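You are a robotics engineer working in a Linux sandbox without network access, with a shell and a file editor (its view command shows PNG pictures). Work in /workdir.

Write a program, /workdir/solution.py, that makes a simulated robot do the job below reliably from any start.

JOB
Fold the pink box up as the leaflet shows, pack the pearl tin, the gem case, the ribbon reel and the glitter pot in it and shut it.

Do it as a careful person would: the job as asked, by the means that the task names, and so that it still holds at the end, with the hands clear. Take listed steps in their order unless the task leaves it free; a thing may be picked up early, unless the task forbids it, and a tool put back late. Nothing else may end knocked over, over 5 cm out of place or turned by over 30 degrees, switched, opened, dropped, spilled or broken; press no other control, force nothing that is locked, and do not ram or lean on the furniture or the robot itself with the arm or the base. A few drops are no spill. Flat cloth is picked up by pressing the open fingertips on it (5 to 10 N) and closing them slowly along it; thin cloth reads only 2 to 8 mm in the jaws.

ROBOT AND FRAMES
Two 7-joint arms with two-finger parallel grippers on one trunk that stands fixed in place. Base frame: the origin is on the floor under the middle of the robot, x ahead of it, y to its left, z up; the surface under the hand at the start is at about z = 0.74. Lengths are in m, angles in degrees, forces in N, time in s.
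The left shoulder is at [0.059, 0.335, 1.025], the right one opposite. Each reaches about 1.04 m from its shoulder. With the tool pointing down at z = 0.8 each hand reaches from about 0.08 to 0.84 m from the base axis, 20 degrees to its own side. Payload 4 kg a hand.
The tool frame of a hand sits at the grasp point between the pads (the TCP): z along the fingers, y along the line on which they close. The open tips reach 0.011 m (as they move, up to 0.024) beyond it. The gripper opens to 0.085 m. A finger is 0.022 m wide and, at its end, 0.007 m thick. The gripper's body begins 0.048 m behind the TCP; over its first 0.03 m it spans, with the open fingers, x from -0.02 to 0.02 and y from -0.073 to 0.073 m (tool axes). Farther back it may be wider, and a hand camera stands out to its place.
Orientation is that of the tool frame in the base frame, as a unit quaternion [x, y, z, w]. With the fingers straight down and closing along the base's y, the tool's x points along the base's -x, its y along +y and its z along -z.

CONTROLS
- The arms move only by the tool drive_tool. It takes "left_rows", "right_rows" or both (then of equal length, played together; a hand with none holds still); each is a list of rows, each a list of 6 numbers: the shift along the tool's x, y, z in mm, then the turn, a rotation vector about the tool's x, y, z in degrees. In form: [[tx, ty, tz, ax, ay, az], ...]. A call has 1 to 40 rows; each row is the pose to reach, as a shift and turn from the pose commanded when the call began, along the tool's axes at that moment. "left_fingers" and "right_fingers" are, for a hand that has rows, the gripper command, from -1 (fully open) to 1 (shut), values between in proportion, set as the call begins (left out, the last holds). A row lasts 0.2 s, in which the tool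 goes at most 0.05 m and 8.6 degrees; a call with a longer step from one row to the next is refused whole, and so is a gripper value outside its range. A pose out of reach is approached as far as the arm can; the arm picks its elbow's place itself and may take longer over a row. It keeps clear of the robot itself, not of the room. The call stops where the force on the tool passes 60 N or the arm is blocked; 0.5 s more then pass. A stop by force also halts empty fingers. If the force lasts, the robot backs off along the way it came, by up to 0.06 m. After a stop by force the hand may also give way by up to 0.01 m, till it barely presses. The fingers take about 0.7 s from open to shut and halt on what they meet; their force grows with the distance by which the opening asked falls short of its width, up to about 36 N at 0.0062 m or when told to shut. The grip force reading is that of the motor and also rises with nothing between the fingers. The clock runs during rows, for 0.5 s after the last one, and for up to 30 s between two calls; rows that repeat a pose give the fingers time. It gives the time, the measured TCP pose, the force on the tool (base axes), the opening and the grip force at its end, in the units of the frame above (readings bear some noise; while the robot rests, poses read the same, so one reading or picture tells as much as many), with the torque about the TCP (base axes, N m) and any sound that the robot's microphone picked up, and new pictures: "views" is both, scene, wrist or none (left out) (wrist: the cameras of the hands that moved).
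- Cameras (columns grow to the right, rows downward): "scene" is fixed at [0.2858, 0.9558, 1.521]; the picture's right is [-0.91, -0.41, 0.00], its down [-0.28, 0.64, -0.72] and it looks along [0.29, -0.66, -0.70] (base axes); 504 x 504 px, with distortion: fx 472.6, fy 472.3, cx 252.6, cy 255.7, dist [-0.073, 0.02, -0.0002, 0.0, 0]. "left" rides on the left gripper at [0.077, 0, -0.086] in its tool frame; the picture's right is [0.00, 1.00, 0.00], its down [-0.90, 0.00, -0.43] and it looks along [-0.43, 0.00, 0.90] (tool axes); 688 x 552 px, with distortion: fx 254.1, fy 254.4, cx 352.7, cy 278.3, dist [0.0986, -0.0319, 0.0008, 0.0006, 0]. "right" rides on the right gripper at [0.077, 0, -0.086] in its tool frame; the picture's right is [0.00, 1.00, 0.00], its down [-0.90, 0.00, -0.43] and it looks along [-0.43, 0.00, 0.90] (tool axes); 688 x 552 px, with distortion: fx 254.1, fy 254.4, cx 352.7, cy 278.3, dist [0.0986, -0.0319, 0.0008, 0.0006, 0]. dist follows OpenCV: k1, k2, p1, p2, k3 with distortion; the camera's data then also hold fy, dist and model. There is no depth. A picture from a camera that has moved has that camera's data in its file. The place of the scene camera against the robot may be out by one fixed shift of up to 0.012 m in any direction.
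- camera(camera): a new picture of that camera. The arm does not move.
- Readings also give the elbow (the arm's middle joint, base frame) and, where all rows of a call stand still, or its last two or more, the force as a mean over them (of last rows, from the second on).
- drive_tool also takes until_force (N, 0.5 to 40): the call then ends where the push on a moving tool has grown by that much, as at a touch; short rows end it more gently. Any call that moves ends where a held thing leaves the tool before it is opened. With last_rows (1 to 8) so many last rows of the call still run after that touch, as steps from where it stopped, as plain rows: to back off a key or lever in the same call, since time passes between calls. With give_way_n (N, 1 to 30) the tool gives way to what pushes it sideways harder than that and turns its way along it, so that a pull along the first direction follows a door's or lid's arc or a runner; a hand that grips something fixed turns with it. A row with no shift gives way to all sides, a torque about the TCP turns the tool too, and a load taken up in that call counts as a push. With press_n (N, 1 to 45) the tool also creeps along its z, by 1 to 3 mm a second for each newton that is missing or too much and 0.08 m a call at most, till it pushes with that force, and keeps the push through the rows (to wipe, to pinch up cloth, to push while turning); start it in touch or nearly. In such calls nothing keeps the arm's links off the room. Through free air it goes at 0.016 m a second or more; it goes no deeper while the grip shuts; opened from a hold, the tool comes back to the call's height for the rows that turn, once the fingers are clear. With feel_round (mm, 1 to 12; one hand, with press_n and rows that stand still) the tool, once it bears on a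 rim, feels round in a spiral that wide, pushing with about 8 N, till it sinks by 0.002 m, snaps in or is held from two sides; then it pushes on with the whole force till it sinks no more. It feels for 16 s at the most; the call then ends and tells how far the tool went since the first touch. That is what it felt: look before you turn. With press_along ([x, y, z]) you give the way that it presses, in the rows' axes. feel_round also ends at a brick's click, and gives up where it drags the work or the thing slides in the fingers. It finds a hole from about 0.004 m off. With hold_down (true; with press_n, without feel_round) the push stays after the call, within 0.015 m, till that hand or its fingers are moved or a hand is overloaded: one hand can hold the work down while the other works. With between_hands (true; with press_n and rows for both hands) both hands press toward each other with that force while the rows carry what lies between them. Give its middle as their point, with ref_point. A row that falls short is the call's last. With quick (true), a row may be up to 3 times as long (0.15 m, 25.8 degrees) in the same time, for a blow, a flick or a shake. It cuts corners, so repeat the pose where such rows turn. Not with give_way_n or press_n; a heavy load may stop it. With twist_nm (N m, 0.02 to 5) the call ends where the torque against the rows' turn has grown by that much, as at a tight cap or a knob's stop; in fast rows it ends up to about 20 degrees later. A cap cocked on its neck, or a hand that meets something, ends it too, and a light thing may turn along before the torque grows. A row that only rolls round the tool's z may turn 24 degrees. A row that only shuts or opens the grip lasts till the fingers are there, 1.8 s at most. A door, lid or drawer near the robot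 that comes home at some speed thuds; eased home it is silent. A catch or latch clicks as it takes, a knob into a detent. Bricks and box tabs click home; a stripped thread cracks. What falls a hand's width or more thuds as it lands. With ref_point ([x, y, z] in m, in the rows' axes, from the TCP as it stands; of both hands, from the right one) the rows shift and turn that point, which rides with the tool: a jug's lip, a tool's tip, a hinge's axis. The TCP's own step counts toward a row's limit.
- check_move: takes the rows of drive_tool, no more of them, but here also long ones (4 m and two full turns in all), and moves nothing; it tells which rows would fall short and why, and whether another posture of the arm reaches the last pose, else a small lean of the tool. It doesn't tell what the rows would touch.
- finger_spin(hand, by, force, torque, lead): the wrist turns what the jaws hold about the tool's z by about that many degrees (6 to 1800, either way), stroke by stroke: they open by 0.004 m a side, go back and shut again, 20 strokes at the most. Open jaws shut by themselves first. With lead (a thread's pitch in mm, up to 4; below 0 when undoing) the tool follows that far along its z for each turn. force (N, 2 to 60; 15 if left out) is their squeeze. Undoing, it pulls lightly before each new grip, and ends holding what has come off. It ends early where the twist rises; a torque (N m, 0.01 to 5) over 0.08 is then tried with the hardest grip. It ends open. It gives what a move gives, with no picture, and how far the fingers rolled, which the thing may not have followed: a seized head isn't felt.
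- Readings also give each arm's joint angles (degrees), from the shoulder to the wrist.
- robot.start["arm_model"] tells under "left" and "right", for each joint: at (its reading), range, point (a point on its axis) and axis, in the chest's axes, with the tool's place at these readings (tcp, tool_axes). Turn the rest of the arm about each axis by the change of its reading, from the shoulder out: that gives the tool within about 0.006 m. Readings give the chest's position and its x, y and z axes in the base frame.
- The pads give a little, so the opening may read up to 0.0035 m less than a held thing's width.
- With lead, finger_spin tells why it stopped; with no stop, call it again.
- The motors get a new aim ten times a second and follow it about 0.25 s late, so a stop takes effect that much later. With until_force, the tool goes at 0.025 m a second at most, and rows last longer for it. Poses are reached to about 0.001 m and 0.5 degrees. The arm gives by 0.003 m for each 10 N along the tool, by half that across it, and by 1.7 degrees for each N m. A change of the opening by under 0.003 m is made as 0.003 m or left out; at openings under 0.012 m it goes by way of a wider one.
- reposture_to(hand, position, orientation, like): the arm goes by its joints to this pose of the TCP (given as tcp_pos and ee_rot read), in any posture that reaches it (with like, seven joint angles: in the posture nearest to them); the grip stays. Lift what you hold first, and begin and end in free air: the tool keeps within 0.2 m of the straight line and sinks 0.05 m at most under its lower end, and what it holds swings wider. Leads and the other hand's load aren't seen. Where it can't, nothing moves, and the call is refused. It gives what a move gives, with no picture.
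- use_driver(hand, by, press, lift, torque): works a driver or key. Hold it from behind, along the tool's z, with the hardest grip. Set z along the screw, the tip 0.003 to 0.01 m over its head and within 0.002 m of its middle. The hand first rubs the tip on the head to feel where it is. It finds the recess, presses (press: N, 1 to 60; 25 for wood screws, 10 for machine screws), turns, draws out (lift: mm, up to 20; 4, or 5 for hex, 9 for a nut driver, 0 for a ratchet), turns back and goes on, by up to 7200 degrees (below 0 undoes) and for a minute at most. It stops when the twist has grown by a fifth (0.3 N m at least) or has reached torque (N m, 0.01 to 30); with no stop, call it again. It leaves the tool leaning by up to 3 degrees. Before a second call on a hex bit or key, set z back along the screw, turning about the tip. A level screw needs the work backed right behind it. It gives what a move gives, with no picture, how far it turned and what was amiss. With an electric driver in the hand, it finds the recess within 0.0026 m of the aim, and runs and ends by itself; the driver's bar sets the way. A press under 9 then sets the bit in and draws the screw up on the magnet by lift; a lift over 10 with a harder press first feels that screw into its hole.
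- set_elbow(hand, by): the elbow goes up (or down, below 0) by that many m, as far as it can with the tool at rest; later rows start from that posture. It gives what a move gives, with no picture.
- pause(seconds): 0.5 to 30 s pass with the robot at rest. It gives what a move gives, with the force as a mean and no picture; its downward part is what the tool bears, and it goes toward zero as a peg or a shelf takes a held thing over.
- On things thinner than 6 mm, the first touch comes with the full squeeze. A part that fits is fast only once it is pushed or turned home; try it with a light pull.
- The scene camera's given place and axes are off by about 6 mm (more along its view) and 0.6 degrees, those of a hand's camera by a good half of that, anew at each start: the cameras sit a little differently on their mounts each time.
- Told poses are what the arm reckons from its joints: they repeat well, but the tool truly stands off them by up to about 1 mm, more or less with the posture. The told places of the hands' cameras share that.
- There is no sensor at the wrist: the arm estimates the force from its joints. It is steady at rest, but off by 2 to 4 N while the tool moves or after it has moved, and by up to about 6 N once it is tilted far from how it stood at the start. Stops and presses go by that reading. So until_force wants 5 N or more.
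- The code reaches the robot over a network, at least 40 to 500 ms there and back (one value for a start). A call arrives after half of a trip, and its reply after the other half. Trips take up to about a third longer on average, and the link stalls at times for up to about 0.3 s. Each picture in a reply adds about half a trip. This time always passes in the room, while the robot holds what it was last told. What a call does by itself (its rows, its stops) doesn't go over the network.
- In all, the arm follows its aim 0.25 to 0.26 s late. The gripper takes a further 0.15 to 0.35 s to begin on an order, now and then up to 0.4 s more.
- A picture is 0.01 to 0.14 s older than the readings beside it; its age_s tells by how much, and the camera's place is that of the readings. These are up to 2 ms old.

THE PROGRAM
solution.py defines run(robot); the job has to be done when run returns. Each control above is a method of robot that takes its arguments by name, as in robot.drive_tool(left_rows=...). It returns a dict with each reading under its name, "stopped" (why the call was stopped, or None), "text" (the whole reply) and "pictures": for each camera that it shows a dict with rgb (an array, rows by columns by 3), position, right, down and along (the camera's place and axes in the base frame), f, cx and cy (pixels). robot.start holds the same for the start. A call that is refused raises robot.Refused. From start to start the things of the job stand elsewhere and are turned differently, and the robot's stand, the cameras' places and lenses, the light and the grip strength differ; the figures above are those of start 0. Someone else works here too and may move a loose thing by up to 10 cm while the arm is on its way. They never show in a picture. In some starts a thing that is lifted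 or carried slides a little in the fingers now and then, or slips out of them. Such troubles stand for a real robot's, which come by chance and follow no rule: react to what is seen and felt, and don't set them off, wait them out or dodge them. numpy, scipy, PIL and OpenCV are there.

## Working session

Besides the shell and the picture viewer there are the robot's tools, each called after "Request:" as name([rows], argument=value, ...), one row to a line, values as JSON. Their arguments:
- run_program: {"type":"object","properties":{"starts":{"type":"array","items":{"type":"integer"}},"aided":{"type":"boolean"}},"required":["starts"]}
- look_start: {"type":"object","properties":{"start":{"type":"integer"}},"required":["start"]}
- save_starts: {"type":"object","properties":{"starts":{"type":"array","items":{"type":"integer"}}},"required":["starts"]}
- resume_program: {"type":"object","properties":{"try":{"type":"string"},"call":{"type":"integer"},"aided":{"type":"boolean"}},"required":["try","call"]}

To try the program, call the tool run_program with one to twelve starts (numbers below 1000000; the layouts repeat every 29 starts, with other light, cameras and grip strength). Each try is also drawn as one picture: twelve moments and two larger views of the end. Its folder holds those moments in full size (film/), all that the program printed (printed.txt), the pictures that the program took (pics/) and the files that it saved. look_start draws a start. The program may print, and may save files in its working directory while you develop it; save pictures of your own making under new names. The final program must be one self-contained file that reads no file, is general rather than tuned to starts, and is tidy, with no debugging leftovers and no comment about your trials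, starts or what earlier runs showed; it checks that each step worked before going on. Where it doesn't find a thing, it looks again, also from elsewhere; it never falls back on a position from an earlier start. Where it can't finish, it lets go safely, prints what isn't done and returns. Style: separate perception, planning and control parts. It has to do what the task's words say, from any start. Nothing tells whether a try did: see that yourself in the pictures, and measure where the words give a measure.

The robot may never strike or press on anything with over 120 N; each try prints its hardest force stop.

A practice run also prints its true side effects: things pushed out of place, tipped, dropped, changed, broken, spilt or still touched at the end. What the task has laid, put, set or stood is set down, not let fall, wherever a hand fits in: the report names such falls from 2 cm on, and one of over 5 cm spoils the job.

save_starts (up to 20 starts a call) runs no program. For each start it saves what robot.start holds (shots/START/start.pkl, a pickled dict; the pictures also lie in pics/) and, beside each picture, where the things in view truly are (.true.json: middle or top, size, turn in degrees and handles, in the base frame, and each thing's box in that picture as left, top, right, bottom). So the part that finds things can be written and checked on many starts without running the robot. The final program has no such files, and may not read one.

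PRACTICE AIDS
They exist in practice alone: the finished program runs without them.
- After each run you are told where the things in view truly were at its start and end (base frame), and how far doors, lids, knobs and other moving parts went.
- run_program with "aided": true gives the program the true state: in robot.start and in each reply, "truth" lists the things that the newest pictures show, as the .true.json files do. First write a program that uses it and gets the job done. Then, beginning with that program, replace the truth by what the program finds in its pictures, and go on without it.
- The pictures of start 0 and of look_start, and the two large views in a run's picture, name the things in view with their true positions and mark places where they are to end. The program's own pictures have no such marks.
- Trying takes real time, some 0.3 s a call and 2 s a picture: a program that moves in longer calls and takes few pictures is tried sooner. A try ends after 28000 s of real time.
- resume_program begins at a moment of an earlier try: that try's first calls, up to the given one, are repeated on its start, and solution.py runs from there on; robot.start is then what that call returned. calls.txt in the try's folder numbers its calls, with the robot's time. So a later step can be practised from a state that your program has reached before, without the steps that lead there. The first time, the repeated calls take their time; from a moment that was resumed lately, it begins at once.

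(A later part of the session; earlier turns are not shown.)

Request:
run_program(starts=[30,37,32,39,40,41], aided=true)

```text
start 30: the program ran to its end; ended at 985 s after 501 calls; force stops 0; side effects: none; picture: runs/062_start30/film.png
truly, at the start (base frame, m): pink box middle [0.53, 0.141, 0.741], turned -12.0 degrees; pearl tin middle [0.534, -0.214, 0.754], turned 71.0 degrees; pink box inside top [0.53, 0.142, 0.743], turned -12.0 degrees; gem case middle [0.561, -0.134, 0.754], turned 71.0 degrees; ribbon reel middle [0.613, -0.241, 0.754], turned 71.0 degrees; glitter pot middle [0.64, -0.162, 0.754], turned 71.0 degrees; pink box left side middle [0.422, 0.164, 0.741], turned to 0.0 degrees (shut 90.0, open 0.0); pink box left front ear middle [0.401, 0.069, 0.741], turned to -0.0 degrees (shut 90.0, open 0.0); pink box front wall middle [0.509, 0.047, 0.741], turned to -0.0 degrees (shut 90.0, open 0.0); supplies tray middle [0.587, -0.188, 0.745], turned 71.0 degrees; pink box left back ear middle [0.442, 0.257, 0.741], turned to 0.0 degrees (shut 90.0, open 0.0); pink box wall top middle [0.503, 0.02, 0.741], turned to -0.0 degrees (shut 90.0, open 0.0); pink box back wall middle [0.55, 0.234, 0.741], turned to -0.0 degrees (shut 90.0, open 0.0); pink box inner wall middle [0.498, -0.006, 0.741], turned to 0.0 degrees (shut 90.0, open 0.0); pink box right side middle [0.638, 0.117, 0.741], turned to 0.0 degrees (shut 90.0, open 0.0); pink box right front ear middle [0.617, 0.022, 0.741], turned to -0.0 degrees (shut 90.0, open 0.0)
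truly, at the end (base frame, m): pink box middle [0.456, 0.107, 0.741], turned -68.0 degrees; pink box inside top [0.457, 0.107, 0.743], turned -68.0 degrees; pink box right lid wing middle [0.489, 0.035, 0.769], turned to 99.9 degrees (shut 90.0, open 0.0); pink box right side middle [0.487, 0.027, 0.766], turned to 91.6 degrees (shut 90.0, open 0.0); pink box lid middle [0.462, 0.109, 0.787], turned to 94.4 degrees (shut 90.0, open 0.0); pink box wall top middle [0.392, 0.082, 0.79], turned to 88.5 degrees (shut 90.0, open 0.0); pink box left lid wing middle [0.431, 0.182, 0.769], turned to 100.5 degrees (shut 90.0, open 0.0); pink box left side middle [0.424, 0.187, 0.766], turned to 90.1 degrees (shut 90.0, open 0.0); pink box inner wall middle [0.395, 0.083, 0.766], turned to 90.7 degrees (shut 90.0, open 0.0); pink box back wall middle [0.523, 0.133, 0.766], turned to 87.6 degrees (shut 90.0, open 0.0); pink box front wall middle [0.389, 0.08, 0.766], turned to 89.4 degrees (shut 90.0, open 0.0); supplies tray middle [0.587, -0.188, 0.745], turned 71.0 degrees
truly, parts that move: pink box left side turns from 90 (shut) to 0 (open) degrees: 0 at the start, 0 to 147.4 on the way, 90.1 at the end; pink box left front ear turns from 90 (shut) to 0 (open) degrees: -0 at the start, -30.8 to 149.2 on the way, 89.6 at the end; pink box front wall turns from 90 (shut) to 0 (open) degrees: -0 at the start, -0 to 90.7 on the way, 89.4 at the end; pink box left back ear turns from 90 (shut) to 0 (open) degrees: 0 at the start, -30.8 to 169.1 on the way, 89.9 at the end; pink box wall top turns from 90 (shut) to 0 (open) degrees: -0 at the start, -0.1 to 91.1 on the way, 88.5 at the end; pink box back wall turns from 90 (shut) to 0 (open) degrees: -0 at the start, -0.5 to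 90.9 on the way, 87.6 at the end; pink box inner wall turns from 90 (shut) to 0 (open) degrees: 0 at the start, -0.5 to 137.4 on the way, 90.7 at the end; pink box right side turns from 90 (shut) to 0 (open) degrees: 0 at the start, 0 to 141.2 on the way, 91.6 at the end
ribbon reel: something is in the fingers' way

start 37: the program ran to its end; ended at 923 s after 433 calls; force stops 0; side effects: none; picture: runs/062_start37/film.png
truly, at the start (base frame, m): pink box middle [0.498, 0.17, 0.741], turned 35.0 degrees; pearl tin middle [0.441, -0.094, 0.754], turned 0.0 degrees; pink box inside top [0.497, 0.171, 0.743], turned 35.0 degrees; gem case middle [0.525, -0.094, 0.754], turned 0.0 degrees; ribbon reel middle [0.442, -0.178, 0.754], turned 0.0 degrees; glitter pot middle [0.526, -0.178, 0.754], turned 0.0 degrees; supplies tray middle [0.483, -0.136, 0.745], turned 0.0 degrees; pink box right back ear middle [0.535, 0.311, 0.741], turned to 0.0 degrees (shut 90.0, open 0.0); pink box back wall middle [0.444, 0.248, 0.741], turned to -0.0 degrees (shut 90.0, open 0.0); pink box right side middle [0.589, 0.232, 0.741], turned to -0.0 degrees (shut 90.0, open 0.0); pink box right lid wing middle [0.473, 0.382, 0.741], turned to 0.0 degrees (shut 90.0, open 0.0); pink box lid middle [0.392, 0.323, 0.741], turned to -0.0 degrees (shut 90.0, open 0.0); pink box right front ear middle [0.644, 0.152, 0.741], turned to -0.0 degrees (shut 90.0, open 0.0); pink box left back ear middle [0.353, 0.185, 0.741], turned to 0.0 degrees (shut 90.0, open 0.0); pink box front wall middle [0.552, 0.091, 0.741], turned to -0.0 degrees (shut 90.0, open 0.0); pink box left side middle [0.407, 0.107, 0.741], turned to 0.0 degrees (shut 90.0, open 0.0)
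truly, at the end (base frame, m): pink box right lid wing middle [0.397, 0.071, 0.77], turned to 101.3 degrees (shut 90.0, open 0.0); pink box left lid wing middle [0.379, 0.227, 0.77], turned to 101.1 degrees (shut 90.0, open 0.0); pink box right side middle [0.393, 0.064, 0.766], turned to 91.6 degrees (shut 90.0, open 0.0); pink box left side middle [0.373, 0.235, 0.766], turned to 89.6 degrees (shut 90.0, open 0.0); pink box lid middle [0.39, 0.15, 0.787], turned to 94.1 degrees (shut 90.0, open 0.0); pink box back wall middle [0.455, 0.157, 0.766], turned to 87.7 degrees (shut 90.0, open 0.0); pink box wall top middle [0.315, 0.141, 0.79], turned to 84.8 degrees (shut 90.0, open 0.0); pink box inner wall middle [0.319, 0.141, 0.766], turned to 94.3 degrees (shut 90.0, open 0.0); pink box front wall middle [0.312, 0.141, 0.766], turned to 89.4 degrees (shut 90.0, open 0.0); supplies tray middle [0.483, -0.136, 0.745], turned 0.0 degrees; box leaflet middle [0.804, 0.4, 0.873], turned -77.0 degrees
truly, parts that move: pink box right back ear turns from 90 (shut) to 0 (open) degrees: 0 at the start, -27.9 to 170.9 on the way, 92.7 at the end; pink box back wall turns from 90 (shut) to 0 (open) degrees: -0 at the start, -0.8 to 90.9 on the way, 87.7 at the end; pink box right side turns from 90 (shut) to 0 (open) degrees: -0 at the start, -0 to 146.6 on the way, 91.6 at the end; pink box right lid wing turns from 90 (shut) to 0 (open) degrees: 0 at the start, 0 to 172 on the way, 101.3 at the end; pink box lid turns from 90 (shut) to 0 (open) degrees: -0 at the start, -1.3 to 94.1 on the way, 94.1 at the end; pink box right front ear turns from 90 (shut) to 0 (open) degrees: -0 at the start, -27.9 to 149.9 on the way, 89.6 at the end; pink box left back ear turns from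 90 (shut) to 0 (open) degrees: 0 at the start, -23.8 to 168.9 on the way, 91.1 at the end; pink box front wall turns from 90 (shut) to 0 (open) degrees: -0 at the start, -0 to 90.6 on the way, 89.4 at the end

start 32: the program ran to its end; ended at 821 s after 393 calls; force stops 0; side effects: none; picture: runs/062_start32/film.png
truly, at the start (base frame, m): pink box middle [0.473, 0.016, 0.741], turned -86.0 degrees; pearl tin middle [0.479, -0.29, 0.754], turned 172.0 degrees; pink box inside top [0.474, 0.016, 0.743], turned -86.0 degrees; gem case middle [0.396, -0.278, 0.754], turned 172.0 degrees; ribbon reel middle [0.491, -0.207, 0.754], turned 172.0 degrees; glitter pot middle [0.408, -0.195, 0.754], turned 172.0 degrees; pink box front wall middle [0.377, 0.01, 0.741], turned to -0.0 degrees (shut 90.0, open 0.0); pink box wall top middle [0.35, 0.008, 0.741], turned to -0.0 degrees (shut 90.0, open 0.0); pink box inner wall middle [0.323, 0.006, 0.741], turned to 0.0 degrees (shut 90.0, open 0.0); pink box right front ear middle [0.383, -0.101, 0.741], turned to -0.0 degrees (shut 90.0, open 0.0); pink box left front ear middle [0.368, 0.12, 0.741], turned to -0.0 degrees (shut 90.0, open 0.0); pink box right side middle [0.48, -0.094, 0.741], turned to 0.0 degrees (shut 90.0, open 0.0); pink box left side middle [0.465, 0.127, 0.741], turned to 0.0 degrees (shut 90.0, open 0.0); pink box back wall middle [0.568, 0.022, 0.741], turned to -0.0 degrees (shut 90.0, open 0.0); pink box right back ear middle [0.575, -0.088, 0.741], turned to 0.0 degrees (shut 90.0, open 0.0); pink box left back ear middle [0.56, 0.133, 0.741], turned to 0.0 degrees (shut 90.0, open 0.0)
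truly, at the end (base frame, m): pink box middle [0.389, 0.018, 0.741], turned -74.0 degrees; pink box left lid wing middle [0.371, 0.095, 0.77], turned to 99.0 degrees (shut 90.0, open 0.0); pink box right lid wing middle [0.414, -0.057, 0.77], turned to 99.7 degrees (shut 90.0, open 0.0); pink box left side middle [0.366, 0.102, 0.766], turned to 89.5 degrees (shut 90.0, open 0.0); pink box right side middle [0.413, -0.064, 0.766], turned to 91.6 degrees (shut 90.0, open 0.0); pink box lid middle [0.395, 0.02, 0.788], turned to 92.3 degrees (shut 90.0, open 0.0); pink box back wall middle [0.459, 0.038, 0.766], turned to 88.8 degrees (shut 90.0, open 0.0); pink box wall top middle [0.323, -0.001, 0.79], turned to 87.2 degrees (shut 90.0, open 0.0); pink box lid flap middle [0.331, 0.001, 0.767], turned to 87.6 degrees (shut 90.0, open 0.0); pink box inner wall middle [0.327, 0.0, 0.766], turned to 91.9 degrees (shut 90.0, open 0.0); pink box front wall middle [0.32, -0.002, 0.766], turned to 89.4 degrees (shut 90.0, open 0.0); supplies tray middle [0.444, -0.242, 0.745], turned 172.0 degrees
truly, parts that move: pink box front wall turns from 90 (shut) to 0 (open) degrees: -0 at the start, -0 to 90.6 on the way, 89.4 at the end; pink box wall top turns from 90 (shut) to 0 (open) degrees: -0 at the start, -0.1 to 88.9 on the way, 87.2 at the end; pink box inner wall turns from 90 (shut) to 0 (open) degrees: 0 at the start, 0 to 124.4 on the way, 91.9 at the end; pink box right front ear turns from 90 (shut) to 0 (open) degrees: -0 at the start, -27.9 to 144.1 on the way, 89.6 at the end; pink box left front ear turns from 90 (shut) to 0 (open) degrees: -0 at the start, -27.9 to 149.8 on the way, 89.6 at the end; pink box right side turns from 90 (shut) to 0 (open)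 degrees: 0 at the start, 0 to 146.5 on the way, 91.6 at the end; pink box left side turns from 90 (shut) to 0 (open) degrees: 0 at the start, 0 to 146.6 on the way, 89.5 at the end; pink box back wall turns from 90 (shut) to 0 (open) degrees: -0 at the start, -0.5 to 90.9 on the way, 88.8 at the end

start 39: the program ran to its end; ended at 833 s after 420 calls; force stops 0; side effects: none; picture: runs/062_start39/film.png
truly, at the start (base frame, m): pink box middle [0.401, 0.259, 0.741], turned -81.0 degrees; pearl tin middle [0.463, -0.046, 0.754], turned -130.0 degrees; pink box inside top [0.403, 0.259, 0.743], turned -81.0 degrees; gem case middle [0.409, -0.11, 0.754], turned -130.0 degrees; ribbon reel middle [0.399, 0.008, 0.754], turned -130.0 degrees; glitter pot middle [0.345, -0.056, 0.754], turned -130.0 degrees; supplies tray middle [0.404, -0.051, 0.745], turned -130.0 degrees; pink box back wall middle [0.496, 0.274, 0.741], turned to -0.0 degrees (shut 90.0, open 0.0); pink box left back ear middle [0.478, 0.383, 0.741], turned to 0.0 degrees (shut 90.0, open 0.0); pink box lid middle [0.585, 0.288, 0.741], turned to 0.0 degrees (shut 90.0, open 0.0); pink box left lid wing middle [0.572, 0.387, 0.741], turned to 0.0 degrees (shut 90.0, open 0.0); pink box left side middle [0.384, 0.368, 0.741], turned to 0.0 degrees (shut 90.0, open 0.0); pink box right back ear middle [0.513, 0.164, 0.741], turned to 0.0 degrees (shut 90.0, open 0.0); pink box right lid wing middle [0.604, 0.189, 0.741], turned to 0.0 degrees (shut 90.0, open 0.0); pink box right side middle [0.419, 0.149, 0.741], turned to 0.0 degrees (shut 90.0, open 0.0); pink box lid flap middle [0.67, 0.301, 0.741], turned to 0.0 degrees (shut 90.0, open 0.0)
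truly, at the end (base frame, m): pink box right lid wing middle [0.408, 0.112, 0.77], turned to 101.1 degrees (shut 90.0, open 0.0); pink box left lid wing middle [0.401, 0.269, 0.77], turned to 101.0 degrees (shut 90.0, open 0.0); pink box right side middle [0.405, 0.105, 0.766], turned to 91.6 degrees (shut 90.0, open 0.0); pink box left side middle [0.397, 0.277, 0.766], turned to 89.5 degrees (shut 90.0, open 0.0); pink box lid middle [0.407, 0.191, 0.788], turned to 92.7 degrees (shut 90.0, open 0.0); pink box back wall middle [0.473, 0.194, 0.766], turned to 88.4 degrees (shut 90.0, open 0.0); pink box wall top middle [0.332, 0.187, 0.79], turned to 82.8 degrees (shut 90.0, open 0.0); pink box lid flap middle [0.34, 0.188, 0.767], turned to 87.2 degrees (shut 90.0, open 0.0); pink box inner wall middle [0.336, 0.188, 0.767], turned to 96.3 degrees (shut 90.0, open 0.0); pink box front wall middle [0.329, 0.187, 0.766], turned to 89.4 degrees (shut 90.0, open 0.0); supplies tray middle [0.404, -0.051, 0.745], turned -130.0 degrees
truly, parts that move: pink box back wall turns from 90 (shut) to 0 (open) degrees: -0 at the start, -0.8 to 91 on the way, 88.4 at the end; pink box left back ear turns from 90 (shut) to 0 (open) degrees: 0 at the start, -35.3 to 169.3 on the way, 96.8 at the end; pink box lid turns from 90 (shut) to 0 (open) degrees: 0 at the start, -0.2 to 92.7 on the way, 92.7 at the end; pink box left lid wing turns from 90 (shut) to 0 (open) degrees: 0 at the start, 0 to 172 on the way, 101 at the end; pink box left side turns from 90 (shut) to 0 (open) degrees: 0 at the start, 0 to 148.4 on the way, 89.5 at the end; pink box right back ear turns from 90 (shut) to 0 (open) degrees: 0 at the start, -26.1 to 171.7 on the way, 99.3 at the end; pink box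 right lid wing turns from 90 (shut) to 0 (open) degrees: 0 at the start, 0 to 172 on the way, 101.1 at the end; pink box right side turns from 90 (shut) to 0 (open) degrees: 0 at the start, 0 to 145.5 on the way, 91.6 at the end

start 40: the program ran to its end; ended at 997 s after 436 calls; force stops 0; side effects: none; picture: runs/062_start40/film.png
truly, at the start (base frame, m): pink box middle [0.508, 0.093, 0.741], turned -120.0 degrees; pearl tin middle [0.409, -0.169, 0.754], turned 21.0 degrees; pink box inside top [0.51, 0.092, 0.743], turned -120.0 degrees; gem case middle [0.487, -0.139, 0.754], turned 21.0 degrees; ribbon reel middle [0.438, -0.247, 0.754], turned 21.0 degrees; glitter pot middle [0.517, -0.218, 0.754], turned 21.0 degrees; pink box front wall middle [0.426, 0.141, 0.741], turned to -0.0 degrees (shut 90.0, open 0.0); pink box wall top middle [0.402, 0.155, 0.741], turned to -0.0 degrees (shut 90.0, open 0.0); pink box inner wall middle [0.378, 0.168, 0.741], turned to 0.0 degrees (shut 90.0, open 0.0); supplies tray middle [0.463, -0.193, 0.745], turned 21.0 degrees; pink box right front ear middle [0.369, 0.046, 0.741], turned to -0.0 degrees (shut 90.0, open 0.0); pink box left front ear middle [0.479, 0.238, 0.741], turned to -0.0 degrees (shut 90.0, open 0.0); pink box right side middle [0.453, -0.003, 0.741], turned to 0.0 degrees (shut 90.0, open 0.0); pink box left side middle [0.564, 0.189, 0.741], turned to 0.0 degrees (shut 90.0, open 0.0); pink box back wall middle [0.591, 0.045, 0.741], turned to -0.0 degrees (shut 90.0, open 0.0); pink box right back ear middle [0.535, -0.05, 0.741], turned to 0.0 degrees (shut 90.0, open 0.0)
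truly, at the end (base frame, m): pink box middle [0.404, 0.189, 0.741], turned -89.0 degrees; pink box right lid wing middle [0.408, 0.11, 0.77], turned to 101.2 degrees (shut 90.0, open 0.0); pink box left lid wing middle [0.406, 0.267, 0.77], turned to 101.2 degrees (shut 90.0, open 0.0); pink box right side middle [0.405, 0.103, 0.766], turned to 91.6 degrees (shut 90.0, open 0.0); pink box left side middle [0.402, 0.275, 0.766], turned to 89.7 degrees (shut 90.0, open 0.0); pink box lid middle [0.41, 0.189, 0.788], turned to 92.8 degrees (shut 90.0, open 0.0); pink box back wall middle [0.476, 0.19, 0.766], turned to 88.5 degrees (shut 90.0, open 0.0); pink box wall top middle [0.335, 0.188, 0.79], turned to 85.3 degrees (shut 90.0, open 0.0); pink box lid flap middle [0.343, 0.188, 0.767], turned to 87.1 degrees (shut 90.0, open 0.0); pink box inner wall middle [0.339, 0.188, 0.766], turned to 93.8 degrees (shut 90.0, open 0.0); pink box front wall middle [0.332, 0.188, 0.766], turned to 89.4 degrees (shut 90.0, open 0.0); supplies tray middle [0.463, -0.193, 0.745], turned 20.0 degrees; box leaflet middle [0.695, 0.571, 0.873], turned -72.0 degrees
truly, parts that move: pink box front wall turns from 90 (shut) to 0 (open) degrees: -0 at the start, -0.1 to 90.6 on the way, 89.4 at the end; pink box wall top turns from 90 (shut) to 0 (open) degrees: -0 at the start, -0 to 86.3 on the way, 85.3 at the end; pink box inner wall turns from 90 (shut) to 0 (open) degrees: 0 at the start, 0 to 125.7 on the way, 93.8 at the end; pink box right front ear turns from 90 (shut) to 0 (open) degrees: -0 at the start, -28.8 to 149.9 on the way, 89.6 at the end; pink box left front ear turns from 90 (shut) to 0 (open) degrees: -0 at the start, -25.4 to 147.5 on the way, 89.6 at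 the end; pink box right side turns from 90 (shut) to 0 (open) degrees: 0 at the start, 0 to 146.9 on the way, 91.6 at the end; pink box left side turns from 90 (shut) to 0 (open) degrees: 0 at the start, 0 to 145.2 on the way, 89.7 at the end; pink box back wall turns from 90 (shut) to 0 (open) degrees: -0 at the start, -0.4 to 90.9 on the way, 88.5 at the end

start 41: the program ran to its end; ended at 892 s after 446 calls; force stops 0; side effects: none; picture: runs/062_start41/film.png
truly, at the start (base frame, m): pink box middle [0.414, 0.136, 0.741], turned -110.0 degrees; pearl tin middle [0.523, -0.137, 0.754], turned -117.0 degrees; pink box inside top [0.415, 0.135, 0.743], turned -110.0 degrees; gem case middle [0.486, -0.212, 0.754], turned -117.0 degrees; ribbon reel middle [0.448, -0.099, 0.754], turned -117.0 degrees; glitter pot middle [0.411, -0.174, 0.754], turned -117.0 degrees; pink box left back ear middle [0.54, 0.208, 0.741], turned to 0.0 degrees (shut 90.0, open 0.0); pink box left side middle [0.451, 0.24, 0.741], turned to 0.0 degrees (shut 90.0, open 0.0); pink box back wall middle [0.504, 0.104, 0.741], turned to -0.0 degrees (shut 90.0, open 0.0); pink box left lid wing middle [0.625, 0.167, 0.741], turned to 0.0 degrees (shut 90.0, open 0.0); pink box lid middle [0.589, 0.074, 0.741], turned to 0.0 degrees (shut 90.0, open 0.0); pink box left front ear middle [0.359, 0.273, 0.741], turned to -0.0 degrees (shut 90.0, open 0.0); supplies tray middle [0.467, -0.156, 0.745], turned -117.0 degrees; pink box front wall middle [0.323, 0.168, 0.741], turned to -0.0 degrees (shut 90.0, open 0.0); pink box right back ear middle [0.466, 0.0, 0.741], turned to 0.0 degrees (shut 90.0, open 0.0); pink box right side middle [0.377, 0.032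, 0.741], turned to 0.0 degrees (shut 90.0, open 0.0)
truly, at the end (base frame, m): pink box middle [0.408, 0.158, 0.741], turned -84.0 degrees; pink box right lid wing middle [0.42, 0.08, 0.77], turned to 100.9 degrees (shut 90.0, open 0.0); pink box left lid wing middle [0.404, 0.237, 0.77], turned to 100.9 degrees (shut 90.0, open 0.0); pink box right side middle [0.416, 0.073, 0.766], turned to 91.6 degrees (shut 90.0, open 0.0); pink box left side middle [0.399, 0.245, 0.766], turned to 89.4 degrees (shut 90.0, open 0.0); pink box lid middle [0.414, 0.159, 0.788], turned to 93.5 degrees (shut 90.0, open 0.0); pink box back wall middle [0.48, 0.165, 0.766], turned to 87.9 degrees (shut 90.0, open 0.0); pink box wall top middle [0.339, 0.151, 0.79], turned to 89.2 degrees (shut 90.0, open 0.0); pink box lid flap middle [0.348, 0.152, 0.767], turned to 86.3 degrees (shut 90.0, open 0.0); pink box inner wall middle [0.343, 0.152, 0.766], turned to 89.9 degrees (shut 90.0, open 0.0); pink box front wall middle [0.336, 0.151, 0.766], turned to 89.4 degrees (shut 90.0, open 0.0); supplies tray middle [0.467, -0.156, 0.745], turned -117.0 degrees; box leaflet middle [0.725, 0.557, 0.873], turned -85.0 degrees
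truly, parts that move: pink box left back ear turns from 90 (shut) to 0 (open) degrees: 0 at the start, -31.7 to 170.9 on the way, 89.4 at the end; pink box left side turns from 90 (shut) to 0 (open) degrees: 0 at the start, 0 to 147.6 on the way, 89.4 at the end; pink box back wall turns from 90 (shut) to 0 (open) degrees: -0 at the start, -0.7 to 90.9 on the way, 87.9 at the end; pink box left lid wing turns from 90 (shut) to 0 (open) degrees: 0 at the start, 0 to 172 on the way, 100.9 at the end; pink box lid turns from 90 (shut) to 0 (open) degrees: 0 at the start, -0.4 to 93.5 on the way, 93.5 at the end; pink box left front ear turns from 90 (shut) to 0 (open) degrees: -0 at the start, -31.7 to 149.6 on the way, 89.6 at the end; pink box front wall turns from 90 (shut) to 0 (open) degrees: -0 at the start, -0.1 to 90.6 on the way, 89.4 at the end; pink box right back ear turns from 90 (shut) to 0 (open) degrees: 0 at the start, -27.9 to 171.8 on the way, 93.3 at the end
gem case: something is in the fingers' way
```

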